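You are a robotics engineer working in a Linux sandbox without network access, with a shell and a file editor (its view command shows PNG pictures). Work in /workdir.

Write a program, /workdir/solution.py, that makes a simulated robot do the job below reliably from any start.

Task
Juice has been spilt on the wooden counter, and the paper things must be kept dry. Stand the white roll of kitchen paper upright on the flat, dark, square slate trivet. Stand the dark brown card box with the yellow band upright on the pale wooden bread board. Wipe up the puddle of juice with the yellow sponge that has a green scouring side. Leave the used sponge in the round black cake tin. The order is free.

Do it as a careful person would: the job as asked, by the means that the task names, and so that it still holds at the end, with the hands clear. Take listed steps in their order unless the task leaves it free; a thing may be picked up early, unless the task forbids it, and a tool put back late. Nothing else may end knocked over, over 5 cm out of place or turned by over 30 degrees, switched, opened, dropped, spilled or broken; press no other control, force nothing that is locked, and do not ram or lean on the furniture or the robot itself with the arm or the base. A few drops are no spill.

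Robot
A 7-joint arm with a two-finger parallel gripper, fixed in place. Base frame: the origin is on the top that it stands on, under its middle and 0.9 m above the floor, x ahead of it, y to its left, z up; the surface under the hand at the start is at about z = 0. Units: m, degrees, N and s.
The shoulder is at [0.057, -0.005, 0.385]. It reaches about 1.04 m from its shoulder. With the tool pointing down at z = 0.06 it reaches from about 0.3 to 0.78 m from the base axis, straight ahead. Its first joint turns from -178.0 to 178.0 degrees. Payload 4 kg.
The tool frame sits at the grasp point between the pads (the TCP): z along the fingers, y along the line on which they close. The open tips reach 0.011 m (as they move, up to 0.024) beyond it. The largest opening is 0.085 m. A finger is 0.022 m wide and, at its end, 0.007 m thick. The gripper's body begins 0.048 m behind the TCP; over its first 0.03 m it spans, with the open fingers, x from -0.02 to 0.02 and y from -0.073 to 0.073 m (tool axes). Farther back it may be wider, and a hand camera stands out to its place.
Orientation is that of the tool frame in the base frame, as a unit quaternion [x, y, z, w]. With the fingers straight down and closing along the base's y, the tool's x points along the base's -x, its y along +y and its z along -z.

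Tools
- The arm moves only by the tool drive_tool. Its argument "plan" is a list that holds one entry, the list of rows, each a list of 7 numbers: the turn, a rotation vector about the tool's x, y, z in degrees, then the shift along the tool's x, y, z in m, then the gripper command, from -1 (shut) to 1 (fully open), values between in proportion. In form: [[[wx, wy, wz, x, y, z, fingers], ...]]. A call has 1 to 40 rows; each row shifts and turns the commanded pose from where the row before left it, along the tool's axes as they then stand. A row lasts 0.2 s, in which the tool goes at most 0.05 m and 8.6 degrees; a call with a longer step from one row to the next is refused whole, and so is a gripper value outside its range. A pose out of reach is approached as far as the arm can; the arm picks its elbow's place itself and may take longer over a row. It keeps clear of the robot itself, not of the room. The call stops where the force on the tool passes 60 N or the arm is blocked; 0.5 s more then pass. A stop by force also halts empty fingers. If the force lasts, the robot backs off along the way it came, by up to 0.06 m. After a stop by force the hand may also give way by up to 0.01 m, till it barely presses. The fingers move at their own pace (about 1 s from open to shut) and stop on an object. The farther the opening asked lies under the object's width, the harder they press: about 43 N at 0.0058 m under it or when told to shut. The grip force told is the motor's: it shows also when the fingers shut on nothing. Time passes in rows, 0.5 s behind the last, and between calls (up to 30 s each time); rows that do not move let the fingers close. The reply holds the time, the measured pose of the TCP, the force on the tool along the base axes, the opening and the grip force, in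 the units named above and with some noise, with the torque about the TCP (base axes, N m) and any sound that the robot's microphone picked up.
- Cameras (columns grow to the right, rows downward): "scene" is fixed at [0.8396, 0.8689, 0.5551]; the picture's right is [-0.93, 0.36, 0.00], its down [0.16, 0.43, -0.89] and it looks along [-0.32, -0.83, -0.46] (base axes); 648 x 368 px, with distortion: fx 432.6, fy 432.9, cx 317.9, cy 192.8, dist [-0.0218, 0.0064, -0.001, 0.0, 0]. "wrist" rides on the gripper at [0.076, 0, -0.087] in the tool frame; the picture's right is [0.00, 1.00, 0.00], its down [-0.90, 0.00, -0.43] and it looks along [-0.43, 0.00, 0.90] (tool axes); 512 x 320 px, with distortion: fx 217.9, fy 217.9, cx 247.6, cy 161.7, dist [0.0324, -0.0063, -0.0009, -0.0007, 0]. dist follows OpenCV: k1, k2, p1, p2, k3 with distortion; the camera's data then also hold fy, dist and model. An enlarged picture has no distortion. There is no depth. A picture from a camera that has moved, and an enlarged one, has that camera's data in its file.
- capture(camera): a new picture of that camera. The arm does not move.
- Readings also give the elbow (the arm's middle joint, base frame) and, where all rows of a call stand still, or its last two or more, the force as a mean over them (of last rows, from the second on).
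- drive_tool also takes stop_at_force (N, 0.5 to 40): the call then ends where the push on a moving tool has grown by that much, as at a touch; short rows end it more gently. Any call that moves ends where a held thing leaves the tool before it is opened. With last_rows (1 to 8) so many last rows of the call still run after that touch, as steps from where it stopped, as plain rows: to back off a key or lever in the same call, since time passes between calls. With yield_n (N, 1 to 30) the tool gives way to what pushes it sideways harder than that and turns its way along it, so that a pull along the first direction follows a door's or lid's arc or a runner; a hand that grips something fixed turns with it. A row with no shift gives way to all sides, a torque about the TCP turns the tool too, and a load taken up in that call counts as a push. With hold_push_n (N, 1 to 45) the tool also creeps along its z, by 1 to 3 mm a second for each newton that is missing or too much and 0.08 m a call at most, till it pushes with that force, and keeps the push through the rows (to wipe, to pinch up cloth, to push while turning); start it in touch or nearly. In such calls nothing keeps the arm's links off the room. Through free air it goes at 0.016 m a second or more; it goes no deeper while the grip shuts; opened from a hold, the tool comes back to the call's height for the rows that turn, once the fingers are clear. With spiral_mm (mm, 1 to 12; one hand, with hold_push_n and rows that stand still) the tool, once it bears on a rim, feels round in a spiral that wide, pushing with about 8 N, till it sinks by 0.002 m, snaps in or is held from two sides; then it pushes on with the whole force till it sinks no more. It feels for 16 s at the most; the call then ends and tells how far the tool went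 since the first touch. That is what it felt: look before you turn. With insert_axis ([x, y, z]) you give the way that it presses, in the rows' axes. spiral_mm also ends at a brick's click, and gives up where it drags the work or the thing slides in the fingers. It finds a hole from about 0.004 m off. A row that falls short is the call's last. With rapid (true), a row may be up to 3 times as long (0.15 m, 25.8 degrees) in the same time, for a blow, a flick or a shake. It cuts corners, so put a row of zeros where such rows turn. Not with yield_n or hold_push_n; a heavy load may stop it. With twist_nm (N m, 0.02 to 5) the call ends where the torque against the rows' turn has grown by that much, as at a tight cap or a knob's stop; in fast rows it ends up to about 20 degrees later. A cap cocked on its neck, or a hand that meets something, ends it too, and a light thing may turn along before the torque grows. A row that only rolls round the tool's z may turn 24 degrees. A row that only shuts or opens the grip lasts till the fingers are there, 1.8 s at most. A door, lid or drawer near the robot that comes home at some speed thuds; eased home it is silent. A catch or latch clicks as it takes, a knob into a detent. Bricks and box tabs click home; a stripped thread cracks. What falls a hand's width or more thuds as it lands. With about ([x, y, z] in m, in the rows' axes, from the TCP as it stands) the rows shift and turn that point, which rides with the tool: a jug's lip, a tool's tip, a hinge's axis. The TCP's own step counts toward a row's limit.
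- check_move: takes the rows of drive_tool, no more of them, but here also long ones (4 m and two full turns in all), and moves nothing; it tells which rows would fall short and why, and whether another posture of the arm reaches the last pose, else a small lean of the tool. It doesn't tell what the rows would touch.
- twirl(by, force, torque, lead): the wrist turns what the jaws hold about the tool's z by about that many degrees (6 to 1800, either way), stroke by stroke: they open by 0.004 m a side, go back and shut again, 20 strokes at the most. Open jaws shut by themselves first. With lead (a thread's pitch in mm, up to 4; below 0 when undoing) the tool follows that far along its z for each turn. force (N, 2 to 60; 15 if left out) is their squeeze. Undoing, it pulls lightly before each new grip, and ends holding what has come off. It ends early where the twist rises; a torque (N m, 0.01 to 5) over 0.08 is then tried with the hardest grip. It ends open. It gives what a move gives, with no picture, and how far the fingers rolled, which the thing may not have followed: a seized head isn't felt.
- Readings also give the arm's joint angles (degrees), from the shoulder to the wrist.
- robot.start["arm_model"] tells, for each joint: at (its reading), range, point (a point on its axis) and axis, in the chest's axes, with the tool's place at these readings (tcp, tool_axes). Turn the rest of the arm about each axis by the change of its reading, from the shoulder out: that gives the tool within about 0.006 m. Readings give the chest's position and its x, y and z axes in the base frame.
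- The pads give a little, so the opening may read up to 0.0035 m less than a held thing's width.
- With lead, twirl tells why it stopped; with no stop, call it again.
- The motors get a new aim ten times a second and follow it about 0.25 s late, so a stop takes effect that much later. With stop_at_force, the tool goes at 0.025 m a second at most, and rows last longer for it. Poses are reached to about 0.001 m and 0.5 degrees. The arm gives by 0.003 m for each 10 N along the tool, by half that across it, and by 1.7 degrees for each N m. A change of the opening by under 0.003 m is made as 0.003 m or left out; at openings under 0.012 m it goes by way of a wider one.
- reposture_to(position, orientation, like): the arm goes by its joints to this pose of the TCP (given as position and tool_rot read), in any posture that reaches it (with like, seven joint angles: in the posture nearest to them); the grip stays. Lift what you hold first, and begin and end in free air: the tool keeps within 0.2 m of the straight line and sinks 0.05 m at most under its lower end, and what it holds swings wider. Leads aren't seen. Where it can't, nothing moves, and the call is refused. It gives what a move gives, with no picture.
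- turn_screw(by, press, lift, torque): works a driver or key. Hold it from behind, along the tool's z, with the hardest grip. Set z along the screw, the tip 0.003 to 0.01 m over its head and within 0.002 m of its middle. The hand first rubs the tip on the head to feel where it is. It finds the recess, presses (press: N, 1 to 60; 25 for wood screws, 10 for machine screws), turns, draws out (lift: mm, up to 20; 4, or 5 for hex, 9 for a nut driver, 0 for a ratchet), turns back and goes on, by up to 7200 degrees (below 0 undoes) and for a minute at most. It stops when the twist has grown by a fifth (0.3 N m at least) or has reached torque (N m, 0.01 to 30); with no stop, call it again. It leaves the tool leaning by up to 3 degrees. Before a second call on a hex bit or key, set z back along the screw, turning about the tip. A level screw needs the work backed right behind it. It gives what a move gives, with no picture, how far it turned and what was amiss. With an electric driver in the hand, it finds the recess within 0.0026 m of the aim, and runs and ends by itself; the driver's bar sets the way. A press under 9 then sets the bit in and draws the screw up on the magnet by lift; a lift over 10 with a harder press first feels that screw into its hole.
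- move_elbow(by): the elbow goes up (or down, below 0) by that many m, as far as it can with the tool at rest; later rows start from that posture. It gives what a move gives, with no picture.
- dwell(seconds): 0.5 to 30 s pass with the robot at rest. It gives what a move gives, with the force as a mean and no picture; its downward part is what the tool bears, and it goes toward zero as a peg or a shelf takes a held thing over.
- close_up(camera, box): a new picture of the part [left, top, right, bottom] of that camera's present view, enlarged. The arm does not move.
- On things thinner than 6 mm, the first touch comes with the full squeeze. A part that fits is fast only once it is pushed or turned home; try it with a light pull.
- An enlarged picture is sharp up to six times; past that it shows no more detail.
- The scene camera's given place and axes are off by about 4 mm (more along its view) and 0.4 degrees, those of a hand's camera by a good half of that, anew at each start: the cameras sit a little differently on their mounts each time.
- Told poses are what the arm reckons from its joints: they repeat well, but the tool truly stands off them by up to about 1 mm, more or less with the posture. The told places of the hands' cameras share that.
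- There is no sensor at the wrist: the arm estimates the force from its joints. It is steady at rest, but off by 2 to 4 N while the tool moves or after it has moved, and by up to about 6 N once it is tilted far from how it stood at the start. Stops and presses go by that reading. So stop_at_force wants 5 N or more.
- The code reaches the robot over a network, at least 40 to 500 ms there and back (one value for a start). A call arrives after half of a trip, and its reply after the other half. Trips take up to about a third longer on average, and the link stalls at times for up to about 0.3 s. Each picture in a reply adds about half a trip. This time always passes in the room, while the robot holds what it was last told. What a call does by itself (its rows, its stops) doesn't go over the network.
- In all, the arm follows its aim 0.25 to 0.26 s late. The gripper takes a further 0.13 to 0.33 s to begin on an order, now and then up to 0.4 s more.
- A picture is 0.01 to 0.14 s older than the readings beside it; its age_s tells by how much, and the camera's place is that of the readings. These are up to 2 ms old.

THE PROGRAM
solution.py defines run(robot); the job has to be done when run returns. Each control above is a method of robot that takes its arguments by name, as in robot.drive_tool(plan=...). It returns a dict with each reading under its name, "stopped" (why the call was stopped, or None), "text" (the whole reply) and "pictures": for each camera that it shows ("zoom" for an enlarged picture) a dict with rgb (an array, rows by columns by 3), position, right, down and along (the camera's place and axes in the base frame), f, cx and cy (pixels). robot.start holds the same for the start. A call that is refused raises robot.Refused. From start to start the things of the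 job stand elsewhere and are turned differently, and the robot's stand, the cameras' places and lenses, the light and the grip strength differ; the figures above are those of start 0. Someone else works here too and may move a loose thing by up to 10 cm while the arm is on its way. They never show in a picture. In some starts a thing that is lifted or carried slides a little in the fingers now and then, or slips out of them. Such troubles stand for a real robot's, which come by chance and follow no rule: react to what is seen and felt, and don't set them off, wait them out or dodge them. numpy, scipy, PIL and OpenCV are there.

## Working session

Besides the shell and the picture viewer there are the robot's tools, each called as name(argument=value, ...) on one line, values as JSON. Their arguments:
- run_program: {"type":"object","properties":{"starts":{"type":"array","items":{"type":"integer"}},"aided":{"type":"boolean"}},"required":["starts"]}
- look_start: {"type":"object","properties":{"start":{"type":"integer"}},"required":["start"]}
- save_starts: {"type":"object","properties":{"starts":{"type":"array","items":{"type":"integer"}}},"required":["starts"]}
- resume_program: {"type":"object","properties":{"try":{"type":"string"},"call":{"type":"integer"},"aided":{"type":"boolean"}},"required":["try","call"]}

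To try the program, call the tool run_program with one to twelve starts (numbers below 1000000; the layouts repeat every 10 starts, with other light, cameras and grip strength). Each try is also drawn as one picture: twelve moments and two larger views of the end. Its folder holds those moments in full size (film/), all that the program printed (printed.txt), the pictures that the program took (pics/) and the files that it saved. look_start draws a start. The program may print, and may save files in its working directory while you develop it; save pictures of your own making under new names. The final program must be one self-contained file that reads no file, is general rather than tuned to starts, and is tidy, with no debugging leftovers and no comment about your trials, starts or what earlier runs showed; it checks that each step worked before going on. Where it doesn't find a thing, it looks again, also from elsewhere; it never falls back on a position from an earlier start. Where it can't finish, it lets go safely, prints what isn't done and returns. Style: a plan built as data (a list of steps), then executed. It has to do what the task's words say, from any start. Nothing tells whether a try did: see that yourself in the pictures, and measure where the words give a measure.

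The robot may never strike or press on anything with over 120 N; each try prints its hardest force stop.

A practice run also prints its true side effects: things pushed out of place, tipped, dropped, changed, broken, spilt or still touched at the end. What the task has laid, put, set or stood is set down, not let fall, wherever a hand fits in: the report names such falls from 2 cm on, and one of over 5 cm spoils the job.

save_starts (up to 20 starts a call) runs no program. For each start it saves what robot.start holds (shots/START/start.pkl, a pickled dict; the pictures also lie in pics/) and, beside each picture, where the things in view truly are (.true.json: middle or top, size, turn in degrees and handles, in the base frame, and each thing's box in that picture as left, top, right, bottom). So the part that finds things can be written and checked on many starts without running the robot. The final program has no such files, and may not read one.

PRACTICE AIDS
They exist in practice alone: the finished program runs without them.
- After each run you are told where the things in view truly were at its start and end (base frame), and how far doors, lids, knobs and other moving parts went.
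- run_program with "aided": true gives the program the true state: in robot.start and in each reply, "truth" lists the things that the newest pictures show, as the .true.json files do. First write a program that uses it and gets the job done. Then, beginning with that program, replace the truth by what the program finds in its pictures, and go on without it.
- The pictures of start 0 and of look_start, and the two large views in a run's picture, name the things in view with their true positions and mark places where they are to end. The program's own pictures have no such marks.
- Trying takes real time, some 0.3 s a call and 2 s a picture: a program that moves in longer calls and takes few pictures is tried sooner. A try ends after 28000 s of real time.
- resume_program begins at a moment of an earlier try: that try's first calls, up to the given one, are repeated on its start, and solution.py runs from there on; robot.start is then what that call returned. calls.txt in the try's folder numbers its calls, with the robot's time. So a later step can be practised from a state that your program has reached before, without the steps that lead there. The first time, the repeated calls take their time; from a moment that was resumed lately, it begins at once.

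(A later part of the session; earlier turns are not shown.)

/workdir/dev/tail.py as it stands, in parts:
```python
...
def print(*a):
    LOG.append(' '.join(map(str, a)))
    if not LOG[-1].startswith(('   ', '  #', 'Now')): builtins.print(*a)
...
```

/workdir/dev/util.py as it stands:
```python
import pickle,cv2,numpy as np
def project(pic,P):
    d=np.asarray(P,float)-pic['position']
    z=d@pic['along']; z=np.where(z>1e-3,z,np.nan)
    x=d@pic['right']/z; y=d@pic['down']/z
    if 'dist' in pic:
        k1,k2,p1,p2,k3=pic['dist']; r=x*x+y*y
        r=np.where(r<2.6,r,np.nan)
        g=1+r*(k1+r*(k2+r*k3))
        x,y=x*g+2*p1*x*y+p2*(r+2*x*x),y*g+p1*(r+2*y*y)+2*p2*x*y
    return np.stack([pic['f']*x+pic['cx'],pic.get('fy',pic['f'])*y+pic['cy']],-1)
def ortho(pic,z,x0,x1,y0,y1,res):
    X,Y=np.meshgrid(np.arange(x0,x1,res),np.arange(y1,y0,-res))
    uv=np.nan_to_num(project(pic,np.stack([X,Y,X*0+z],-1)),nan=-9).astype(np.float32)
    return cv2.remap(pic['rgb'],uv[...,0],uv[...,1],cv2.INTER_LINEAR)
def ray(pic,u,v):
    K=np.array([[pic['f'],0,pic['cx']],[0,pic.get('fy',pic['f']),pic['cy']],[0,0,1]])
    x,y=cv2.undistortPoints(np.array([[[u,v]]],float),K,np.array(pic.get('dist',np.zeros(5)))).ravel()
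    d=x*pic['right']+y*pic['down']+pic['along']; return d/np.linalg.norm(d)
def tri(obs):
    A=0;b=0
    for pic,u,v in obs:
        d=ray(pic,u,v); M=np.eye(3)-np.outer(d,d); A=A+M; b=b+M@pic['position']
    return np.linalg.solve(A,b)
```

```bash
cd /workdir && sed -n 850,1290p dev/src.py; cat dev/tail.py dev/inject.py dev/build.sh
```

```text
            least_gaps = np.where(near, end_gaps, np.inf).min(1, initial=self.TRAVEL)
            if (self.clearance(poses, opening, load) < least_gaps).any():
                continue
            last, links = self.arm.rehearse(joints, subdivide([*way, *work], 0.03, 8))
            if last is not None and self.world.distance(links).min() > LINK_RADIUS + 0.01:
                return way[1:], last
            rehearsals += 1
            if rehearsals == 25:
                break
        return None

    def choose(self, options, opening, load=None, touching=(), start=None, leads_on=None):
        """The best of the options to which there is a way, and that way; or None.

        The work may touch the things named. The start is a pose with its joint angles. Where leads_on
        is given, it has to accept the option and the state in which that leaves the arm.
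        """
        if start is None:
            self.dead_ends = 0
        rated = []
        for option in reachable(options)[:200]:
            gap = self.clearance(subdivide(option.poses, 0.02, 7), opening, load, touching).min()
            if gap > self.TIGHT:
                rated.append((option.cost + 15 * max(0.0, self.ROOMY - gap), option))
        for cost, option in sorted(rated, key=lambda entry: entry[0])[:4 if start else 8]:
            found = self.route(*(start or (self.arm.pose, self.arm.joints)), option.poses, opening, load)
            debug('choose', len(rated), cost, option.poses[-1], option.grip, None if found is None else found[0])
            if found and (leads_on is None or leads_on(option, (option.poses[-1], found[1]))):
                return option, found[0]
            self.dead_ends += found is None
            if self.dead_ends > self.PATIENCE:
                break
        return None

    def choose_grasp(self, name, task, start=None):
        """The best grasp of a thing after which the task can be done with it, and the way there; or None."""
        handling = HANDLING[name]
        later = {grip[:4]: reachable(task.options(Load(name, grip))) for grip in handling.grips}
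        grips = [grip._replace(cost=grip.cost + later[grip[:4]][0].cost) for grip in handling.grips if later[grip[:4]]]

        def leads_on(option, state):
            load = Load(name, option.grip)
            return self.choose(later[option.grip[:4]], handling.widths[1], load, task.touching, state, task.leads_on)

        return self.choose(self.grasps(name, grips), handling.opening, None, (name,), start, leads_on)

    def staging(self, name, task):
        """The task of standing a thing where it can be taken anew, with the grip that suits the given task best."""
        suited = [(grip.cost + option.cost, grip) for grip in HANDLING[name].grips
                  for option in reachable(task.options(Load(name, grip)))[:1]]
        if not suited:
            raise NoWay(f'the place for the {name} is out of reach')
        things = self.world.things
        thing = things[name]

        def leads_on(option, state):
            before = dict(things)
            things[name] = Load(name, option.grip).standing(option.poses[1], 0.0)
            found = self.choose_grasp(name, task, (state[0], self.arm.upright(state[0])))
            things.clear()
            things.update(before)
            return found

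        return Task(lambda load: self.settings_aside(load, thing.xy, min(suited)[1]), leads_on=leads_on)

    def awkwardness(self, pose):
        """The camera is best kept on the room's side, a tilted tool in line with the arm, and the elbow bent."""
        from_room = wrapped(pose[3] - bearing(self.world.counter.normal))
        from_arm = pose[3] - bearing(pose[:2] - ARM_AXIS)
        stretch = max(0.0, np.linalg.norm(shoulder_to_wrist(pose)) - 0.70)
        return 0.001 * abs(from_room) + 0.0005 * abs(from_arm) + 0.0001 * abs(from_arm * pose[4]) + 20 * stretch

    def grasps(self, name, grips):
        """Hover, grasp and lift, for each of the grips and each way round."""
        thing = self.world.thing(name)
        yaws = np.arange(-240, 240, 15.0) if thing.round else thing.yaw + 180.0 * np.arange(-2, 3)
        for grip, yaw in product(grips, yaws):
            pose = grip.pose(thing.at(thing.xy, yaw))
            lift = self.lift(pose, thing.z)
            poses = np.array([raised(pose, HANDLING[name].standoff + LOOK_HEIGHT), pose, lift])
            yield Option(grip.cost + self.awkwardness(pose), poses, grip)

    def lift(self, pose, foot):
        return raised(pose, CARRY_HEIGHT + max(0.0, 0.006 - foot))

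    def setting(self, load, thing, cost, over=0.0):
        """Hover, set down and withdraw, so that the load comes to stand like the thing."""
        pose = load.grip.pose(thing)
        poses = [raised(pose, over + CARRY_HEIGHT - 0.004), pose, raised(pose, over + HANDLING[load.name].standoff)]
        return Option(cost + self.awkwardness(pose), np.array(poses), load.grip)

    def settings_on(self, load, name):
        """Ways to stand the load wholly on or in a support, near its middle."""
        support, shape = self.world.thing(name), KINDS[load.name].shape
        offsets = grid(np.arange(-8, 9), np.arange(-3, 4)).reshape(-1, 2) * 0.01
        spots = support.xy + turned(offsets, support.yaw)
        for yaw in bearing(support.xy - ARM_AXIS) + np.arange(-150, 151, 15.0):
            margins = -support.sideways(spots[:, None] + shape.at((0, 0), yaw).skin()[:, :2]).max(1)
            for spot, margin in zip(spots[margins > 0.008], margins[margins > 0.008]):
                cost = 10 * np.linalg.norm(spot - support.xy) + 20 * max(0.0, 0.03 - margin)
                yield self.setting(load, shape.at(spot, yaw, support.floor), cost, over=support.top - support.floor)

    def settings_aside(self, load, near, next_grip=None):
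        """Ways to stand the load on the bare counter near a place, where it can be taken again with the next grip."""
        next_load = Load(load.name, next_grip or load.grip)
        spots = self.world.cells[::2, :-8:2].reshape(-1, 2)
        things = [KINDS[load.name].shape.at(spot, bearing(spot - ARM_AXIS), 0.0) for spot in spots]
        poses = np.array([next_load.grip.pose(thing) for thing in things])
        nearer = np.c_[poses[:, :2] - 0.015 * heading(poses[:, 3]), poses[:, 2:]]
        gaps = self.clearance(poses, HANDLING[load.name].opening, next_load)
        for thing, gap in compress(zip(things, gaps), (gaps > 0.01) & (strain(poses) + strain(nearer) == 0)):
            yield self.setting(load, thing, np.linalg.norm(thing.xy - near) + 15 * max(0.0, self.ROOMY - gap))

    def wipes(self, load):
        """Hover, then strokes to and fro across the juice with the sponge's long side leading.

        The sponge overshoots the juice at the ends and at the sides, by less where room is short.
        """
        shape, juice = KINDS[load.name].shape, self.world.juice
        yaws = bearing(juice.mean(0) - ARM_AXIS) + np.arange(-150, 151, 15.0)
        overshoots = ((0.05, 0.018, 0.0), (0.025, 0.01, 0.7), (0.008, 0.004, 1.4), (-0.012, -0.008, 3.0))
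        for (at_ends, at_sides, cost), yaw, way in product(overshoots, yaws, (1, -1)):
            local = turned(juice, -yaw)
            middle, half = (local.max(0) + local.min(0)) / 2, np.ptp(local, axis=0) / 2
            spread = max(0.0, half[0] + at_sides - shape.length / 2)
            stroke = max(0.012, half[1] + at_ends - shape.width / 2)
            lanes = np.linspace(-spread, spread, 2 + int(spread / 0.02))
            corners = [(lane, (-1) ** index * end * stroke) for index, lane in enumerate(lanes) for end in (-way, way)]
            poses = [load.grip.pose(shape.at(turned(middle + corner, yaw), yaw, 0.0)) for corner in corners]
            poses = np.array([raised(poses[0], 0.035), *poses, raised(poses[-1], 0.035)])
            yield Option(cost + self.awkwardness(poses[1]), poses, load.grip)

    def viewpoints(self, load):
        """Poses from which the hand camera sees the place of the spill past the load."""
        xy = self.world.fine_cells[self.world.spill].mean(0)
        for yaw in bearing(xy - ARM_AXIS) + np.arange(-150, 151, 15.0):
            pose = np.r_[xy, 0.0, yaw, load.grip.tilt]
            pose[:3] -= attitude(pose).apply([0.076, 0, 0.29])
            yield Option(self.awkwardness(pose), pose[None])


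# ---------------------------------------------------------------- doing

# Views of the counter, as (along it, out from the wall, height, turn from facing the room, tilt).
# The second round is for what the first one misses.
SURVEYS = (((0.37, 0.32, 0.45, 0, 15), (0.36, 0.17, 0.43, 0, 0), (0.55, 0.17, 0.42, 0, 0),
            (0.58, 0.33, 0.43, 0, 12), (0.74, 0.39, 0.40, -80, 35)),
           ((0.57, 0.43, 0.42, 0, 0), (0.47, 0.24, 0.49, 0, 0), (0.40, 0.43, 0.45, 0, 0), (0.30, 0.40, 0.29, 0, 0)))


class Job:
    """The robot's skills."""

    def __init__(self, robot):
        self.arm = Arm(robot)
        self.load = None
        self.sag_at_grasp = 0.0
        self.last_view = None
        self.dropped = set()
        self.has_wiped = False
        self.world = self.planner = None

    def view(self, picture=None, past_load=True):
        """A view from the hand camera, with the fingers and what they hold blanked out."""
        picture, state = picture or self.arm.photograph(), self.arm.state
        hulls = finger_hulls(self.arm.opening) + ([self.load.points(0.005)] if self.load and past_load else [])
        frame = Rotation.from_quat(state['tool_rot'])
        return View(picture, [frame.apply(hull) + state['position'] for hull in hulls])

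    def get_bearings(self):
        """Rises, finds the wall, swings clear of it, takes up a good posture and looks over the counter."""
        arm = self.arm
        views = [View(arm.robot.start['pictures']['scene'])]
        arm.go([raised(arm.pose, max(0.0, 0.46 - arm.pose[2]))])
        views.append(self.view())
        counter, pose = find_counter(views), arm.pose
        side = np.sign(turned(pose[:2] - ARM_AXIS, 90) @ counter.normal)
        swing = [pose]
        while counter.from_wall(swing[-1]) < 0.28 and len(swing) < 15:
            turn = 5 * side * len(swing)
            swing.append(np.r_[ARM_AXIS + turned(pose[:2] - ARM_AXIS, turn), pose[2], pose[3] + turn, pose[4]])
        arm.go(swing)
        arm.straighten(np.r_[swing[-1][:3], bearing(counter.normal), 0.0])
        views = []
        for spot in SURVEYS[0]:
            arm.go([self.survey_pose(counter, *spot)])
            views.append(self.view())
            counter = find_counter(views)
        self.world = World(views)
        self.planner = Planner(arm, self.world)
        self.take_in(views)

    @staticmethod
    def survey_pose(counter, along, out, z, turn, tilt):
        return np.r_[counter.point(along, out), z, bearing(counter.normal) + turn, tilt]

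    def take_in(self, views):
        for name in KINDS:
            self.world.locate(name, views)
        for name in HANDLING:
            thing = self.world.things.get(name)
            if thing and thing.z != self.world.foot_at(thing.xy):
                self.world.locate(name, views)
        self.world.map_clutter(views)
        self.world.map_juice(views)

    def survey(self):
        """Looks over the whole counter with an empty hand, and from further places if something is missing."""
        arm, views = self.arm, []
        for spots in SURVEYS:
            poses = [self.survey_pose(self.world.counter, *spot) for spot in spots]
            if np.linalg.norm(poses[-1][:2] - arm.pose[:2]) < np.linalg.norm(poses[0][:2] - arm.pose[:2]):
                poses.reverse()
            options = [Option(10.0 * rank, pose[None]) for rank, pose in enumerate(poses)]
            while choice := self.planner.choose(options, arm.opening):
                visited, way = choice
                options = [option for option in options if option is not visited]
                arm.go(way)
                if abs(arm.joints[2]) > np.radians(10) and arm.pose[2] > 0.38:
                    arm.straighten(way[-1])
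                if arm.aim != FULL_OPENING:
                    arm.grip(FULL_OPENING)
                views.append(self.view())
            self.take_in(views or [self.view()])
            if len(self.world.things) == len(KINDS) and self.world.spill is not None:
                break

    def look(self, view, target=None):
        """Follows the things in a view; tells whether they are all still where they were."""
        before = dict(self.world.things)
        for name in before:
            if not self.world.follow(name, view) and name == target:
                raise Trouble(f'the {name} is no longer where it was')
        return all(thing.shift_from(before[name]) < 0.015 for name, thing in self.world.things.items())

    def holds(self, name):
        return self.load is not None and self.load.name == name

    def feels_load(self):
        return self.arm.opening > HANDLING[self.load.name].widths[0] and self.arm.state['grip_force'] > 2

    def check_hold(self):
        if not self.feels_load() or self.arm.opening > HANDLING[self.load.name].widths[1]:
            raise Trouble(f'the {self.load.name} is not properly in the fingers')

    def sag(self, picture):
        pose = self.arm.pose
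        thing = self.load.standing(pose, pose[2] - self.load.grip.up)
        return self.world.sag(self.load.name, thing, self.view(picture, past_load=False))

    def check_slide(self, picture):
        """A load that has slid far down in the fingers has to be taken anew."""
        name, grip = self.load
        slide = self.sag(picture) - self.sag_at_grasp if HANDLING[name].deep else 0.0
        if slide > 0.013:
            self.load = Load(name, grip._replace(up=grip.up + slide))
            raise Trouble(f'the {name} has slid in the fingers')

    def carry(self, task, support=None):
        """Takes the load to the best of the task's options, leg by leg, and plans anew if something has moved."""
        for _ in range(5):
            option, way = needed(self.planner.choose(task.options(self.load), self.arm.opening, self.load,
                                                     task.touching, leads_on=task.leads_on))
            if len(way) > 2 and np.array_equal(way[-1, :2], way[-2, :2]):
                way = way[:-1]
            poses = subdivide([self.arm.pose, *way], 0.02, 7)
            for leg in np.array_split(poses, int(np.ceil(len(poses) / 7))):
                self.arm.go(leg, 0.02, 4.0, stop_at_force=10)
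                self.check_hold()
                picture = self.arm.photograph()
                if np.linalg.norm(leg[-1, :2] - way[-1, :2]) > 0.01:
                    self.check_slide(picture)
                self.last_view = self.view(picture)
                if not self.look(self.last_view, support):
                    break
            else:
                return option
        raise Trouble('things keep moving')

    def pick(self, name, task):
        """Takes a thing with a grip that suits the task."""
        arm, handling = self.arm, HANDLING[name]
        self.free_hand()
        arm.grip(handling.opening)
        for _ in range(5):
            option, way = needed(self.planner.choose_grasp(name, task))
            arm.go(way)
            if self.look(self.view(), name):
                break
        else:
            raise Trouble('things keep moving')
        thing, yaw = self.world.thing(name), option.poses[0, 3]
        grasp = option.grip.pose(thing.at(thing.xy, yaw if thing.round else nearest_angle(thing.yaw, yaw, 180)))
        arm.go([raised(grasp, handling.standoff)], step=0.02)
        arm.go([grasp], step=0.005, stop_at_force=8)
        arm.grip(handling.squeeze)
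        self.load = Load(name, option.grip)
        del self.world.things[name]
        self.check_hold()
        if handling.deep:
            self.sag_at_grasp = self.sag(arm.photograph())
        arm.go([self.planner.lift(grasp, thing.z)], step=0.008)
        self.check_hold()
        if handling.deep:
            self.check_slide(arm.photograph())

    def place(self, task, support=None):
        """Carries the load to the best of the task's settings and sets it down."""
        pose, (name, grip) = self.carry(task, support).poses[1], self.load
        self.lower(pose[2])
        if self.arm.pose[2] - pose[2] > (0.042 if HANDLING[name].deep else 0.026):
            raise Trouble(f'the {name} has met something on its way down')
        self.let_go()
        self.dropped.discard(name)

    def lower(self, z):
        """Goes straight down till the load touches, which it should at the given height of the tool."""
        self.arm.move([np.r_[self.arm.pose[:2], z - 0.008, self.arm.pose[3:]]], step=0.004, stop_at_force=6)
        debug('touch', self.arm.pose)

    def let_go(self):
        """Opens the fingers and lifts them off the load."""
        arm, pose, load = self.arm, self.arm.pose, self.load
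        handling = HANDLING[load.name]
        if handling.sink:
            arm.grip(arm.opening + 0.01)
            arm.aim = handling.opening
            arm.move([raised(pose, -handling.sink)], step=0.002)
        arm.grip(handling.opening)
        self.world.things[load.name] = load.standing(pose, self.world.foot_at(load.standing(pose, 0.0).xy))
        self.load = None
        arm.move([raised(pose, handling.standoff)], step=0.01)

    def stand_on(self, name, support):
        """Puts a thing on or in a support; if no one grip suits both places, it is first stood where one does."""
        touching = () if self.world.thing(support).hollow else (support,)
        task = Task(lambda load: self.planner.settings_on(load, support), touching)
        if not self.holds(name):
            try:
                self.pick(name, task)
            except NoWay:
                staging = self.planner.staging(name, task)
                self.pick(name, staging)
                self.place(staging)
                self.survey()
                self.pick(name, task)
        self.place(task, support)
        self.survey()

    def wipe(self):
        """Wipes across the juice with the sponge, looks, and goes over what is left."""
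        arm, world = self.arm, self.world
        if world.spill is None:
            raise Trouble('no puddle is to be seen')
        if not self.holds('sponge'):
            self.pick('sponge', Task(self.planner.wipes))
        for _ in range(4):
            _, *strokes, _ = self.carry(Task(self.planner.wipes)).poses
            self.lower(strokes[0][2] - 0.004)
            in_touch = [raised(pose, arm.pose[2] - pose[2]) for pose in strokes[1:]]
            stopped = arm.move(in_touch, step=0.012, hold_push_n=8)
            debug('wiped', arm.pose, arm.state['contact_force'])
            self.has_wiped = True
            if stopped:
                raise Trouble(f'the wiping was stopped: {stopped}')
            arm.move([raised(arm.pose, 0.04)], step=0.01)
            self.carry(Task(self.planner.viewpoints))
            world.map_juice([self.last_view])
            if self.is_dry():
                return

    def is_dry(self):
        return self.world.spill is not None and self.world.wet.sum() * World.JUICE_CELL ** 2 < 1e-4

    def stands_on(self, name, support):
        things = self.world.things
        if name in self.dropped or name not in things or support not in things:
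            return False
        return things[support].sideways(things[name].skin()).max() < 0.006

    def free_hand(self):
        """Stands whatever is held on a dry and free spot nearby or, failing that, where it is."""
        if self.load and self.feels_load():
            here = self.load.standing(self.arm.pose, 0.0)
            try:
                if self.planner.clearance(self.load.grip.pose(here)[None], self.arm.opening, self.load)[0] < 0.005:
                    self.place(Task(lambda load: self.planner.settings_aside(load, here.xy)))
            except Trouble as trouble:
                print(f'  Trouble: {trouble}')
        if self.load:
            if self.feels_load():
                self.lower(self.load.grip.up)
            else:
                self.dropped.add(self.load.name)
            self.let_go()

    def recover(self):
        """Lets go safely, rises and looks over the counter anew."""
        self.free_hand()
        if self.arm.pose[2] < 0.3:
            self.arm.move([raised(self.arm.pose, 0.05)], step=0.01)
        self.survey()


class Step(NamedTuple):
    title: str
    act: Callable
    is_done: Callable
    arguments: tuple = ()
    is_due: Callable = lambda job: True


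PLAN = [
    Step('stand the kitchen roll on the trivet', Job.stand_on, Job.stands_on, ('roll', 'trivet')),
    Step('stand the box on the bread board', Job.stand_on, Job.stands_on, ('box', 'board')),
    Step('wipe up the juice with the sponge', Job.wipe, Job.is_dry),
    Step('leave the sponge in the cake tin', Job.stand_on, Job.stands_on, ('sponge', 'tin'),
         is_due=lambda job: job.has_wiped),
]
ROUNDS, TRIES = 3, 2


def run(robot):
    job = Job(robot)
    try:
        job.get_bearings()
        for _, step, _ in product(range(ROUNDS), PLAN, range(TRIES)):
            if step.is_done(job, *step.arguments) or not step.is_due(job):
                continue
            print(f'Now: {step.title}')
            try:
                step.act(job, *step.arguments)
            except (Trouble, robot.Refused) as trouble:
                print(f'  Trouble: {trouble}')
                job.recover()
        job.free_hand()
    except (Trouble, robot.Refused) as trouble:
        print(f'Stopped: {trouble}')
    undone = [step.title for step in PLAN if job.world is None or not step.is_done(job, *step.arguments)]
    print('Not done: ' + '; '.join(undone) if undone else 'All done.')



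# ======== development only
import pickle, time
np.set_printoptions(precision=3, suppress=True, linewidth=200)
REC = dict(views=[], juice=[], calls=[])
import builtins
LOG = []
def print(*a):
    LOG.append(' '.join(map(str, a)))
    if not LOG[-1].startswith(('   ', '  #', 'Now')): builtins.print(*a)
def debug(*what):
    if what[0] == 'juice':
        REC['juice'].append((len(REC['views']), what[1].astype(np.float16), what[2])); return
    if what[0] == 'locate':
        f = what[3]; print('    locate %s %.2f (%.2f)' % (*what[1:3], what[4]), None if f is None else np.array([f.x, f.y, f.z, f.yaw])); return
    print('   ', *[str(w).replace('\n', '') for w in what])
class Spy:
    def __init__(s, robot): s.r = robot; s.start = robot.start; s.Refused = robot.Refused; s.n = 0; s.last = robot.start
    def __getattr__(s, name):
        def call(**kw):
            t = getattr(s.r, name)(**kw); s.n += 1
            if name != 'capture':
                REC['calls'].append((name, kw, {k: s.last[k] for k in ('position', 'tool_rot', 'joint angles')}, {k: t[k] for k in ('position', 'tool_rot', 'joint angles', 'stopped')})); s.last = t
                extra = [l for l in t['text'].split('\n') if l.split(':')[0] not in ('clock', 'position', 'tool_rot', 'contact_force', 'mean force', 'torque', 'opening', 'grip_force', 'joint angles', 'elbow', 'chest position', 'chest axes', 'truth') and 'joints allow' not in l]
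                print('  #%d %s t=%.0f' % (s.n, name[:5], t['clock']), t['position'], t['joint angles'], 'F', t['contact_force'], 'op', t['opening'], t['grip_force'], (t['stopped'] or '')[:70], ' '.join(l for l in extra if l != t['stopped'])[:200])
            else:
                print('  #%d picture %d' % (s.n, len(REC['views'])), [(x['name'][-5:], x['centre'], x.get('yaw'), x.get('tilt')) for x in t.get('truth', []) if x['name'] in ('kitchen roll', 'chicory box', 'sponge')])
                REC['views'].append(dict(name=str(len(REC['views'])), pic=t['pictures']['wrist'], truth=t.get('truth'), load=(JOB[0].load and (JOB[0].load.name, tuple(JOB[0].load.grip))),
                                         st={k: v for k, v in s.last.items() if k not in ('pictures', 'truth')}))
            return t
        return call
JOB = []
_init = Job.__init__
def _init2(self, robot): _init(self, robot); JOB.append(self)
Job.__init__ = _init2
_run = run
def run(robot):
    t = time.process_time()
    try:
        _run(Spy(robot))
    finally:
        print('cpu %.0f' % (time.process_time() - t))
        open('log.txt', 'w').write('\n'.join(LOG))
        pickle.dump(REC, open('survey.pkl', 'wb'))

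# ======== development only: false beliefs stand in for things that have been moved
RNG = None; SHIFTED = set()
def shift(job, name, lo=0.04, hi=0.1):
    global RNG
    RNG = RNG or np.random.default_rng(int(job.arm.robot.start['pictures']['wrist']['rgb'].sum()))
    w = job.world
    if name in SHIFTED or name not in w.things: return
    SHIFTED.add(name); t = w.things[name]
    for _ in range(200):
        d = RNG.uniform(lo, hi); c = t.at(t.xy + heading(RNG.uniform(0, 360)) * d, t.yaw + RNG.uniform(-20, 20)); P = c.skin()
        if (w.distance(P, (name,)).min() > .01 and w.counter.from_wall(P).max() < .56 and (not len(w.juice) or c.sideways(w.juice).min() > 0.01)
                and all(c.sideways(o.skin()).min() > .01 for m, o in w.things.items() if m != name)
                and 0.27 < np.linalg.norm(c.xy - ARM_AXIS) < max(np.linalg.norm(t.xy - ARM_AXIS), 0.62)):
            w.things[name] = c; print('shift', name, (c.xy - t.xy).round(3)); return
_pick, _place, _look = Job.pick, Job.place, Job.look
def pick(self, name, task):
    if MODE == 'early': shift(self, name)
    return _pick(self, name, task)
def place(self, task, support=None):
    if support and MODE == 'early': shift(self, support)
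    return _place(self, task, support)
def look(self, view, target=None):
    r = _look(self, view, target)
    if MODE == 'late' and r and target in HANDLING: shift(self, target, 0.02, 0.1)
    return r
Job.pick, Job.place, Job.look = pick, place, look
cd /workdir; cat dev/src.py dev/tail.py > solution.py; python -c "import solution"
```

```bash
cd /workdir && ls; ls shots | wc -l; cat > /tmp/sp.py <<'E'
import pickle,sys,glob,numpy as np,os
np.set_printoptions(precision=3,suppress=True,linewidth=200)
for s in sorted(map(int,os.listdir('shots')),key=lambda s:(s%10,s)):
    st=pickle.load(open(f'shots/{s}/start.pkl','rb'))
    p=np.array(st['position'])
    print(s,p,'az %.0f r %.2f'%(np.degrees(np.arctan2(p[1],p[0]-.06)),np.hypot(p[1],p[0]-.06)),st['tool_rot'],st['joint angles'])
E
python /tmp/sp.py; head -20 runs/017_start25/log.txt; cat runs/017_start25/printed.txt | head
```

```text
dev
pics
runs
shots
solution.py
start0
40
0 [0.496 0.029 0.34 ] az 4 r 0.44 [0.0, 1.0, 0.0, 0.0] [-30.6, 30.1, -52.9, 91.8, 25.1, 70.7, 152.9]
10 [0.438 0.149 0.317] az 21 r 0.41 [0.0, 1.0, 0.0, 0.0] [-12.3, 25.9, -47.7, 100.2, 21.2, 63.4, 137.7]
20 [0.409 0.358 0.287] az 46 r 0.50 [0.0, 1.0, 0.0, 0.0] [44.2, 31.8, -2.3, 85.8, 1.4, 62.4, 133.2]
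30 [0.46  0.016 0.384] az 2 r 0.40 [0.0, 1.0, 0.0, 0.001] [128.4, -41.7, 86.9, 96.2, 41.8, 87.3, 135.2]
1 [0.539 0.067 0.306] az 8 r 0.48 [0.0, 1.0, 0.0, 0.0] [-24.2, 40.5, -56.7, 86.2, 34.8, 72.2, 143.1]
11 [ 0.507 -0.147  0.379] az -18 r 0.47 [0.001, 1.0, 0.0, 0.0] [10.2, 27.3, 45.2, 82.9, -19.4, 77.9, -144.2]
21 [ 0.36  -0.286  0.336] az -44 r 0.41 [0.0, 1.0, -0.001, 0.0] [-39.1, 18.2, 6.3, 98.0, -2.1, 63.8, -134.0]
31 [ 0.522 -0.105  0.376] az -13 r 0.47 [0.0, 1.0, 0.0, 0.0] [16.3, 28.3, 46.8, 82.7, -20.7, 77.9, -148.6]
2 [ 0.376 -0.02   0.322] az -4 r 0.32 [0.0, 1.0, 0.0, 0.002] [-125.0, -44.4, -76.2, 114.4, -43.5, 81.7, -118.3]
12 [0.494 0.225 0.337] az 27 r 0.49 [0.0, 1.0, 0.0, 0.0] [7.2, 31.6, -32.9, 82.1, 17.5, 71.4, 138.1]
22 [0.238 0.357 0.35 ] az 63 r 0.40 [0.0, 1.0, 0.0, 0.0] [60.2, 15.8, -4.0, 98.8, 1.2, 65.5, 115.4]
32 [0.213 0.438 0.314] az 71 r 0.46 [-0.001, 1.0, 0.001, 0.0] [64.8, 26.1, -8.7, 90.6, 4.3, 63.5, 105.6]
3 [ 0.52  -0.077  0.336] az -10 r 0.47 [0.001, 1.0, 0.0, 0.0] [19.7, 29.2, 45.8, 89.1, -21.7, 71.0, -150.5]
13 [ 0.492 -0.136  0.38 ] az -17 r 0.45 [0.0, 1.0, 0.0, 0.001] [16.8, 26.5, 53.1, 86.6, -21.4, 77.6, -142.0]
23 [0.434 0.327 0.301] az 41 r 0.50 [0.0, 1.0, 0.0, 0.0] [34.5, 31.1, -10.4, 84.9, 6.0, 64.5, 134.0]
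33 [0.47  0.063 0.388] az 9 r 0.41 [0.0, 1.0, 0.0, 0.0] [-33.2, 28.2, -64.4, 89.9, 25.8, 78.3, 146.1]
4 [0.441 0.156 0.293] az 22 r 0.41 [0.0, 1.0, 0.001, 0.0] [-9.1, 27.6, -44.6, 101.9, 22.1, 59.6, 136.3]
14 [0.545 0.029 0.31 ] az 3 r 0.49 [0.001, 1.0, 0.0, 0.001] [-30.8, 43.5, -63.1, 85.3, 39.3, 75.4, 144.1]
24 [0.492 0.203 0.337] az 25 r 0.48 [0.0, 1.0, 0.0, 0.0] [2.5, 30.7, -36.3, 84.7, 18.7, 70.6, 138.9]
34 [0.463 0.285 0.342] az 35 r 0.49 [0.0, 1.0, -0.001, 0.0] [22.9, 29.6, -19.8, 81.0, 10.2, 71.2, 136.4]
5 [ 0.375 -0.037  0.377] az -7 r 0.32 [0.001, 1.0, 0.0, 0.002] [-125.4, -40.7, -71.6, 107.3, -38.4, 88.2, -119.7]
15 [0.13  0.441 0.337] az 81 r 0.45 [0.0, 1.0, 0.0, 0.0] [75.8, 22.6, -7.2, 91.5, 3.0, 66.2, 96.4]
25 [0.077 0.454 0.389] az 88 r 0.45 [0.002, 1.0, 0.0, 0.0] [84.2, 21.1, -5.1, 83.5, 1.9, 75.5, 90.4]
35 [0.504 0.203 0.353] az 25 r 0.49 [0.0, 1.0, 0.001, 0.001] [1.4, 31.9, -38.6, 80.5, 20.0, 74.4, 138.9]
6 [0.476 0.264 0.366] az 32 r 0.49 [0.0, 1.0, 0.0, 0.001] [21.6, 28.0, -17.4, 78.5, 8.4, 74.8, 140.8]
16 [0.378 0.262 0.289] az 40 r 0.41 [0.001, 1.0, 0.0, 0.0] [29.8, 22.1, -13.0, 102.8, 5.9, 55.8, 134.8]
26 [ 0.47  -0.034  0.328] az -5 r 0.41 [0.0, 1.0, 0.0, 0.0] [27.2, 21.6, 44.1, 100.5, -16.5, 64.6, -158.0]
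36 [0.498 0.217 0.294] az 26 r 0.49 [0.001, 1.0, -0.001, 0.0] [6.3, 34.1, -32.5, 86.7, 19.5, 65.0, 137.3]
7 [0.471 0.271 0.327] az 33 r 0.49 [0.001, 1.0, 0.0, 0.0] [18.9, 30.7, -23.4, 82.8, 12.5, 69.1, 136.2]
17 [ 0.467 -0.279  0.312] az -34 r 0.49 [0.0, 1.0, 0.0, 0.001] [-20.8, 30.0, 21.8, 85.7, -11.8, 66.4, -135.3]
27 [ 0.262 -0.27   0.329] az -53 r 0.34 [0.0, 1.0, 0.0, 0.0] [-50.2, 9.2, 3.7, 111.8, -0.7, 59.0, -125.8]
37 [0.466 0.281 0.364] az 35 r 0.49 [0.002, 1.0, 0.002, 0.001] [24.9, 28.0, -15.6, 78.7, 7.5, 74.2, 139.0]
8 [0.424 0.308 0.359] az 40 r 0.48 [-0.001, 1.0, -0.001, 0.0] [32.1, 25.8, -12.3, 82.7, 5.6, 72.2, 135.1]
18 [0.344 0.27  0.292] az 44 r 0.39 [0.0, 1.0, 0.0, 0.0] [36.6, 19.2, -8.9, 106.4, 3.6, 54.6, 133.0]
28 [0.412 0.32  0.396] az 42 r 0.48 [0.0, 1.0, 0.001, 0.001] [40.1, 23.6, -3.1, 78.2, 1.2, 78.1, 136.8]
38 [0.43  0.161 0.335] az 23 r 0.40 [-0.001, 1.0, -0.002, 0.0] [-9.5, 23.6, -45.9, 98.6, 18.6, 65.8, 138.2]
9 [ 0.3   -0.227  0.299] az -43 r 0.33 [-0.001, 1.0, -0.001, 0.001] [-38.1, 10.7, 6.5, 116.4, -1.5, 52.9, -134.6]
19 [0.341 0.294 0.375] az 46 r 0.41 [-0.001, 1.0, 0.0, 0.001] [40.5, 15.5, -7.4, 94.3, 2.1, 70.3, 131.8]
29 [ 0.514 -0.177  0.324] az -21 r 0.49 [0.001, 1.0, 0.0, 0.001] [4.4, 31.7, 41.8, 86.2, -21.9, 70.4, -139.5]
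39 [ 0.465 -0.17   0.335] az -23 r 0.44 [0.0, 1.0, 0.0, 0.0] [5.2, 24.3, 40.6, 94.6, -16.8, 67.3, -140.6]
  #1 drive t=1 [0.0768, 0.4542, 0.3959] [83.9, 20.9, -5.5, 82.7, 2.0, 76.5, 90.3] F [0.0, 0.6, 0.0] op 0.0853 0.1 stopped in row 2: the arm was blocked (arm near the robot's body); the stops so far: 1
Stopped: the hand did not arrive: stopped in row 2: the arm was blocked (arm near the robot's body); the commanded pose is now the measured one
Not done: stand the kitchen roll on the trivet; stand the box on the bread board; wipe up the juice with the sponge; leave the sponge in the cake tin
cpu 0Stopped: the hand did not arrive: stopped in row 2: the arm was blocked (arm near the robot's body); the commanded pose is now the measured one
Not done: stand the kitchen roll on the trivet; stand the box on the bread board; wipe up the juice with the sponge; leave the sponge in the cake tin
cpu 0
```

save_starts(starts=[100,101,102,103,104,105,106,107,108,109,112,115,118,122,125,128,132,135,138,145])

```text
shots/100: start.pkl, pics/000_scene.true.json, pics/000_wrist.true.json
shots/101: start.pkl, pics/000_scene.true.json, pics/000_wrist.true.json
shots/102: start.pkl, pics/000_scene.true.json, pics/000_wrist.true.json
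shots/103: start.pkl, pics/000_scene.true.json, pics/000_wrist.true.json
shots/104: start.pkl, pics/000_scene.true.json, pics/000_wrist.true.json
shots/105: start.pkl, pics/000_scene.true.json, pics/000_wrist.true.json
shots/106: start.pkl, pics/000_scene.true.json, pics/000_wrist.true.json
shots/107: start.pkl, pics/000_scene.true.json, pics/000_wrist.true.json
shots/108: start.pkl, pics/000_scene.true.json, pics/000_wrist.true.json
shots/109: start.pkl, pics/000_scene.true.json, pics/000_wrist.true.json
shots/112: start.pkl, pics/000_scene.true.json, pics/000_wrist.true.json
shots/115: start.pkl, pics/000_scene.true.json, pics/000_wrist.true.json
shots/118: start.pkl, pics/000_scene.true.json, pics/000_wrist.true.json
shots/122: start.pkl, pics/000_scene.true.json, pics/000_wrist.true.json
shots/125: start.pkl, pics/000_scene.true.json, pics/000_wrist.true.json
shots/128: start.pkl, pics/000_scene.true.json, pics/000_wrist.true.json
shots/132: start.pkl, pics/000_scene.true.json, pics/000_wrist.true.json
shots/135: start.pkl, pics/000_scene.true.json, pics/000_wrist.true.json
shots/138: start.pkl, pics/000_scene.true.json, pics/000_wrist.true.json
shots/145: start.pkl, pics/000_scene.true.json, pics/000_wrist.true.json
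```

save_starts(starts=[142,148,152,155,158,162,165,168,172,175,178,182,185,188,192,195,198,117,127,119])

```text
shots/142: start.pkl, pics/000_scene.true.json, pics/000_wrist.true.json
shots/148: start.pkl, pics/000_scene.true.json, pics/000_wrist.true.json
shots/152: start.pkl, pics/000_scene.true.json, pics/000_wrist.true.json
shots/155: start.pkl, pics/000_scene.true.json, pics/000_wrist.true.json
shots/158: start.pkl, pics/000_scene.true.json, pics/000_wrist.true.json
shots/162: start.pkl, pics/000_scene.true.json, pics/000_wrist.true.json
shots/165: start.pkl, pics/000_scene.true.json, pics/000_wrist.true.json
shots/168: start.pkl, pics/000_scene.true.json, pics/000_wrist.true.json
shots/172: start.pkl, pics/000_scene.true.json, pics/000_wrist.true.json
shots/175: start.pkl, pics/000_scene.true.json, pics/000_wrist.true.json
shots/178: start.pkl, pics/000_scene.true.json, pics/000_wrist.true.json
shots/182: start.pkl, pics/000_scene.true.json, pics/000_wrist.true.json
shots/185: start.pkl, pics/000_scene.true.json, pics/000_wrist.true.json
shots/188: start.pkl, pics/000_scene.true.json, pics/000_wrist.true.json
shots/192: start.pkl, pics/000_scene.true.json, pics/000_wrist.true.json
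shots/195: start.pkl, pics/000_scene.true.json, pics/000_wrist.true.json
shots/198: start.pkl, pics/000_scene.true.json, pics/000_wrist.true.json
shots/117: start.pkl, pics/000_scene.true.json, pics/000_wrist.true.json
shots/127: start.pkl, pics/000_scene.true.json, pics/000_wrist.true.json
shots/119: start.pkl, pics/000_scene.true.json, pics/000_wrist.true.json
```

```bash
cd /workdir && python /tmp/sp.py | awk '$1>=100' | cut -c1-150; cat dev/truth.py; cat dev/fake.py
```

```text
100 [0.496 0.029 0.341] az 4 r 0.44 [0.0, 1.0, 0.0, 0.0] [-30.5, 30.1, -52.9, 91.8, 25.1, 70.7, 152.9]
101 [0.529 0.09  0.293] az 11 r 0.48 [0.0, 1.0, 0.0, 0.0] [-22.0, 41.2, -57.3, 88.6, 36.1, 70.2, 138.7]
102 [0.116 0.44  0.296] az 83 r 0.44 [0.0, 1.0, 0.0, 0.0] [77.2, 24.8, -7.7, 96.4, 3.8, 58.9, 93.9]
112 [0.315 0.277 0.34 ] az 47 r 0.38 [0.001, 1.0, 0.0, 0.001] [45.0, 13.5, -2.7, 104.0, 0.8, 62.4, 131.9]
122 [0.402 0.353 0.329] az 46 r 0.49 [0.0, 1.0, 0.001, 0.0] [40.7, 28.7, -8.1, 83.3, 4.2, 68.2, 130.6]
132 [0.451 0.302 0.376] az 38 r 0.49 [0.0, 1.0, 0.0, 0.0] [32.4, 27.2, -8.4, 76.9, 4.0, 76.2, 139.2]
142 [0.314 0.34  0.309] az 53 r 0.42 [0.0, 1.0, 0.001, 0.001] [47.5, 21.5, -7.6, 98.9, 3.2, 59.6, 123.9]
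152 [0.114 0.501 0.343] az 84 r 0.50 [0.0, 1.0, 0.0, 0.001] [87.7, 29.1, 6.4, 79.4, -3.2, 71.6, 98.9]
162 [0.254 0.41  0.287] az 65 r 0.45 [-0.002, 1.0, -0.001, 0.001] [59.2, 26.7, -7.9, 95.2, 4.3, 58.3, 111.7]
172 [0.388 0.247 0.335] az 37 r 0.41 [0.0, 1.0, 0.0, 0.0] [24.6, 18.9, -16.2, 98.3, 5.8, 63.6, 137.4]
182 [0.477 0.16  0.345] az 21 r 0.45 [0.0, 1.0, 0.0, 0.0] [-10.1, 29.4, -47.9, 89.6, 22.6, 71.1, 138.5]
192 [0.239 0.419 0.368] az 67 r 0.46 [0.0, 1.0, 0.001, 0.0] [63.8, 22.0, -4.2, 86.1, 1.6, 71.9, 111.8]
103 [ 0.248 -0.283  0.392] az -56 r 0.34 [0.0, 1.0, -0.001, 0.001] [-52.8, 5.6, 4.3, 103.3, -0.5, 71.0, -122.7]
104 [0.497 0.009 0.341] az 1 r 0.44 [0.0, 1.0, 0.0, 0.0] [-33.8, 30.6, -54.2, 91.8, 25.9, 71.1, 154.8]
105 [0.455 0.065 0.378] az 9 r 0.40 [0.0, 1.0, 0.0, 0.0] [-25.5, 20.6, -47.6, 94.0, 15.8, 72.4, 154.9]
115 [0.128 0.442 0.315] az 81 r 0.45 [0.0, 1.0, 0.0, 0.0] [76.1, 24.0, -7.2, 93.9, 3.3, 62.4, 95.8]
125 [0.27  0.372 0.382] az 61 r 0.43 [0.0, 1.0, 0.0, 0.0] [57.3, 17.7, -4.3, 89.7, 1.4, 72.6, 118.1]
135 [0.253 0.481 0.301] az 68 r 0.52 [0.0, 1.0, 0.001, 0.0] [61.2, 33.8, -11.2, 80.3, 6.8, 66.5, 106.7]
145 [0.301 0.347 0.353] az 55 r 0.42 [0.0, 1.0, 0.001, 0.001] [51.5, 18.5, -4.7, 94.2, 1.6, 67.2, 123.4]
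155 [0.201 0.436 0.289] az 72 r 0.46 [0.0, 1.0, 0.0, 0.0] [67.4, 27.0, -6.6, 94.3, 3.5, 58.9, 104.9]
165 [0.458 0.042 0.396] az 6 r 0.40 [0.0, 1.0, 0.0, 0.001] [131.6, -37.1, 90.8, 94.5, 37.3, 85.9, 136.4]
175 [0.332 0.399 0.381] az 56 r 0.48 [0.0, 1.0, 0.001, 0.001] [59.4, 24.8, 6.1, 79.3, -2.6, 75.9, 126.7]
185 [0.335 0.317 0.311] az 49 r 0.42 [-0.001, 1.0, 0.0, 0.0] [43.6, 20.9, -7.2, 99.4, 3.0, 59.8, 128.3]
195 [0.425 0.252 0.393] az 35 r 0.44 [0.0, 1.0, 0.0, 0.0] [17.9, 21.4, -24.0, 84.4, 8.8, 76.1, 137.4]
106 [0.452 0.089 0.396] az 13 r 0.40 [0.001, 1.0, 0.0, 0.001] [-35.4, 32.9, -78.6, 91.1, 32.6, 82.8, 134.3]
107 [0.448 0.102 0.396] az 15 r 0.40 [0.0, 1.0, 0.0, 0.0] [-28.6, 25.1, -63.6, 91.2, 22.9, 78.1, 142.4]
117 [ 0.466 -0.235  0.369] az -30 r 0.47 [0.001, 1.0, 0.0, 0.0] [-12.3, 24.6, 27.3, 84.2, -11.5, 74.0, -139.4]
127 [0.542 0.008 0.344] az 1 r 0.48 [0.0, 1.0, -0.001, -0.001] [-29.7, 36.4, -53.5, 82.2, 29.5, 76.2, 154.5]
108 [0.456 0.245 0.364] az 32 r 0.47 [0.0, 1.0, 0.0, 0.0] [13.7, 26.0, -27.5, 84.0, 12.2, 72.9, 137.6]
118 [0.312 0.391 0.372] az 57 r 0.46 [0.0, 1.0, 0.0, 0.0] [53.3, 23.2, -5.7, 83.7, 2.3, 73.2, 120.9]
128 [0.055 0.456 0.394] az 91 r 0.46 [0.0, 1.0, 0.001, 0.001] [88.2, 21.1, -3.5, 82.6, 1.4, 76.2, 88.2]
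138 [-0.029  0.459  0.365] az 101 r 0.47 [0.0, 1.0, 0.001, 0.0] [97.4, 23.7, -5.0, 84.2, 2.1, 72.1, 77.3]
148 [0.006 0.46  0.316] az 97 r 0.46 [0.0, 1.0, 0.0, 0.0] [92.0, 25.8, -6.7, 90.6, 3.2, 63.7, 80.6]
158 [0.369 0.074 0.327] az 14 r 0.32 [0.0, 1.0, 0.0, 0.0] [-43.8, 20.2, -72.5, 113.4, 21.9, 62.1, 141.7]
168 [0.354 0.102 0.28 ] az 19 r 0.31 [0.0, 1.0, 0.0, 0.001] [-24.6, 17.5, -53.3, 120.0, 18.2, 50.7, 140.8]
178 [0.406 0.291 0.328] az 40 r 0.45 [0.0, 1.0, 0.0, 0.0] [30.6, 24.2, -13.4, 91.3, 6.1, 65.1, 134.5]
188 [0.364 0.095 0.336] az 17 r 0.32 [-0.001, 1.0, 0.0, 0.0] [-39.6, 18.2, -70.6, 112.3, 19.3, 62.9, 140.8]
198 [0.366 0.086 0.306] az 16 r 0.32 [0.0, 1.0, 0.001, -0.001] [-27.9, 15.0, -52.2, 116.1, 14.3, 55.4, 148.5]
109 [0.512 0.181 0.346] az 22 r 0.49 [0.001, 1.0, 0.0, 0.0] [-2.1, 32.5, -39.8, 81.4, 21.0, 73.6, 140.7]
119 [ 0.394 -0.237  0.387] az -35 r 0.41 [0.001, 1.0, 0.0, 0.0] [-17.0, 15.5, 24.4, 93.1, -6.6, 72.8, -137.5]
import json,pickle,numpy as np,cv2
from util import *
NAMES={'kitchen roll':'roll','trivet':'trivet','chicory box':'box','bread board':'board','sponge':'sponge','cake tin':'tin'}
def conv(things):
    o={}
    for t in things:
        if t['name'] in NAMES:
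            yaw=t.get('yaw')
            if 'corners' in t:
                c=np.array(t['corners'])[:,:2]; e=[c[1]-c[0],c[2]-c[1]]; e=max(e,key=np.linalg.norm); yaw=np.degrees(np.arctan2(e[1],e[0]))
            o[NAMES[t['name']]]=(t['centre'][0],t['centre'][1],yaw,t['centre'][2],t.get('tilt',0))
    return o
def layout(l):
    T={}
    for s in range(l%10,40,10):
        for c in ['scene','wrist']:
            T.update(conv(json.load(open(f'/workdir/shots/{s}/pics/000_{c}.true.json'))['things']))
    return T
# wall angle, distance of the wall from the origin
WALL={0:(0,.279),1:(0,.379),2:(45,.379),3:(0,.379),4:(0,.279),5:(45,.379),6:(0,.329),7:(0,.379),8:(45,.279),9:(0,.329)}
"""offline planner test: kinematic robot, true world"""
import sys,time,pickle; sys.path.insert(0,'dev')
import numpy as np, src as S, truth as TR
from scipy.spatial.transform import Rotation as Rot
np.set_printoptions(precision=3,suppress=True,linewidth=200)
TOAST={0:0.811,1:0.911,3:0.911,4:0.861,6:0.911,7:1.011,9:0.961,2:1.011,5:1.011,8:0.911}
class Robot:
    class Refused(Exception): pass
    def __init__(s,l):
        s.start=pickle.load(open(f'shots/{l}/start.pkl','rb')); s.k=S.Arm(s); s.q=np.radians(s.start['joint angles']); s.p=np.array(s.start['position']); s.R=Rot.from_quat(s.start['tool_rot']); s.op=0.085; s.log=[]; s.rows=0; s.width=0
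    def st(s,stopped=None): return {'position':s.p.tolist(),'tool_rot':s.R.as_quat().tolist(),'joint angles':np.degrees(s.q).tolist(),'opening':s.op,'stopped':stopped,'contact_force':[0,0,0],'grip_force':20 if s.width and s.op==s.width else 0}
    def drive_tool(s,plan,**kw):
        rows=plan[0]; assert 0<len(rows)<=40
        if kw.get('stop_at_force')==6: rows=rows[:-2]
        for r in rows:
            assert np.linalg.norm(r[:3])<=8.6 and np.linalg.norm(r[3:6])<=.05,r
            s.p=s.p+s.R.apply(r[3:6]); s.R=s.R*Rot.from_rotvec(r[:3],degrees=True); y,pt,_=s.R.as_euler('ZYX',degrees=True)
            q=s.k.inverse(s.q,np.r_[s.p,y,-pt]); assert q is not None,('unreach',s.p); s.q=q; s.log.append(np.degrees(q)); s.rows+=1
            w=(r[6]+1)*0.0425; s.op=max(w,s.width) if w<0.046 else w
        return s.st()
    def capture(s,camera): return {'pictures':{'wrist':None}}
    def reposture_to(s,position,orientation,like):
        s.p=np.array(position); s.R=Rot.from_quat(orientation); s.q=np.radians(like); return s.st()
def scene(l,rng,jit):
    T=TR.layout(l); a,d=TR.WALL[l]; n=S.heading(a+90.); w=S.World.__new__(S.World); w.counter=S.Counter(n,-d,0.535-d)
    w.cells,w.fine_cells=w.counter.cells(.01),w.counter.cells(.003); w.things={k:S.KINDS[k].shape.at(T[k][:2],T[k][2]) for k in S.KINDS}
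    pc=w.things['roll'].xy+0.14*n; w.spill=np.linalg.norm(w.fine_cells-pc,axis=-1)<0.042; w.wet=w.spill.copy()
    to=S.Prism(.33,.17,.19).at(S.heading(a*1.)*TOAST[l]+n*(0.179-d),a); w.clutter=S.cKDTree(w.cells[to.sideways(w.cells)<-0.01])
    for k in jit:
        for _ in range(300):
            t=w.things[k]; c=t.at(t.xy+S.heading(rng.uniform(0,360))*rng.uniform(.03,.1),t.yaw+(rng.uniform(0,180) if k in('box','sponge') else rng.uniform(-15,15))); P=c.skin()
            if w.distance(P,(k,)).min()>.012 and w.counter.from_wall(P).max()<.535+.03*(k=='board') and c.sideways(w.juice).min()>0.02 and all(c.sideways(o.skin()).min()>.012 for m,o in w.things.items() if m!=k) and np.linalg.norm(c.xy-S.ARM_AXIS)>.26: w.things[k]=c; break
    return w
def trial(l,seed,jit,verbose=False):
    rng=np.random.default_rng(seed); r=Robot(l); w=scene(l,rng,jit); ev=[]
    S.debug=(lambda *a: print('   ',*[str(x).replace('\n','') for x in a])) if verbose else (lambda *a:None)
    S.print=lambda m: (ev.append(m) if not m.startswith('Now') else None, verbose and print(m))
    class J(S.Job):
        def view(s,*a,**k): return None
        def sag(s,p): return 0.0
        def take_in(s,v): pass
        def look(s,v,target=None): return True
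        def get_bearings(s):
            s.world=w; s.planner=S.Planner(s.arm,w); s.arm.straighten(s.survey_pose(w.counter,*S.SURVEYS[0][-1])); w.map_juice=lambda v: w.wet.fill(False)
        def pick(s,name,*a):
            r.width={'roll':.03,'box':.045,'sponge':.047}[name]; base.pick(s,name,*a); ev.append('%s%d'%(name[0],s.load.grip.tilt))
        def let_go(s):
            r.width=0; base.let_go(s)
    base=JOB; S.Job=J; S.PLAN=[p._replace(act=getattr(J,p.act.__name__)) for p in PLAN]
    t=time.time()
    if verbose: print({k:(v.xy.round(3),round(v.yaw)) for k,v in w.things.items()})
    S.run(r); L=np.array(r.log); T=w.things
    off=[round(np.linalg.norm(T[a].xy-T[b].xy)*1000) if a in T else None for a,b in(('roll','trivet'),('box','board'),('sponge','tin'))]
    print(l,seed,' '.join(e[:60] for e in ev),off,'q2min %.0f q3 %.0f q5 %.0f q7 %.0f'%(L[:,1].min(),*np.abs(L[:,[2,4,6]]).max(0)),'rows',r.rows,'%.0fs'%(time.time()-t),flush=True)
JOB,PLAN=S.Job,S.PLAN
if __name__=='__main__':
    if sys.argv[1]=='base':
        for l in range(10): trial(l,0,[])
    elif sys.argv[1]=='one': trial(int(sys.argv[2]),int(sys.argv[3]),list(S.KINDS) if int(sys.argv[3]) else [],True)
    else:
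        for seed in range(int(sys.argv[1]),int(sys.argv[2])):
            for l in range(10): trial(l,seed,list(S.KINDS))
```

View /workdir/shots/25/pics/000_scene.png

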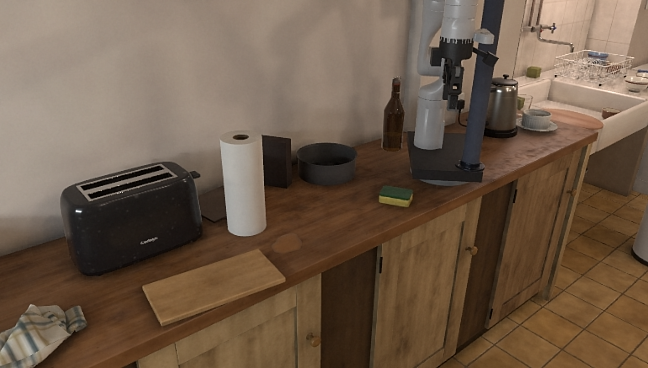

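```bash
cd /workdir && python -c "
from PIL import Image
ims=[Image.open(f'shots/{s}/pics/000_scene.png') for s in (138,148,128,152,102,103)]
W=Image.new('RGB',(648*2,368*3))
for i,m in enumerate(ims): W.paste(m,((i%2)*648,(i//2)*368))
W.save('dev/a.png')
import pickle
for s in (138,25):
  st=pickle.load(open(f'shots/{s}/start.pkl','rb')); print(st['elbow'],st['chest position'],st['pictures']['scene']['position']); print(st['text'][:1500])
"
```

```text
[0.0429, 0.1681, 0.7698] [0.0001, 0.0001, 0.3847] [0.7853 1.696  0.6519]
clock: 0.0
position: [-0.0291, 0.4591, 0.3647]
tool_rot: [0.0, 1.0, 0.001, 0.0]
contact_force: [0.0, 0.0, 0.0]
torque: [0.0, 0.0, 0.0]
opening: 0.0851
grip_force: 0.2
joint angles: [97.4, 23.7, -5.0, 84.2, 2.1, 72.1, 77.3]
elbow: [0.0429, 0.1681, 0.7698]
chest position: [0.0001, 0.0001, 0.3847]
chest axes: [[1.0, 0.0002, 0.0], [-0.0002, 1.0, 0.0], [0.0, 0.0, 1.0]]
[0.081, 0.1501, 0.7769] [0.0001, -0.0001, 0.3849] [0.2622 1.6539 0.7331]
clock: 0.0
position: [0.0767, 0.4544, 0.3892]
tool_rot: [0.002, 1.0, 0.0, 0.0]
contact_force: [0.0, 0.0, 0.0]
torque: [0.0, 0.0, 0.0]
opening: 0.0853
grip_force: 0.0
joint angles: [84.2, 21.1, -5.1, 83.5, 1.9, 75.5, 90.4]
elbow: [0.081, 0.1501, 0.7769]
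chest position: [0.0001, -0.0001, 0.3849]
chest axes: [[1.0, 0.0002, 0.0], [-0.0002, 1.0, 0.0], [0.0, 0.0, 1.0]]
```

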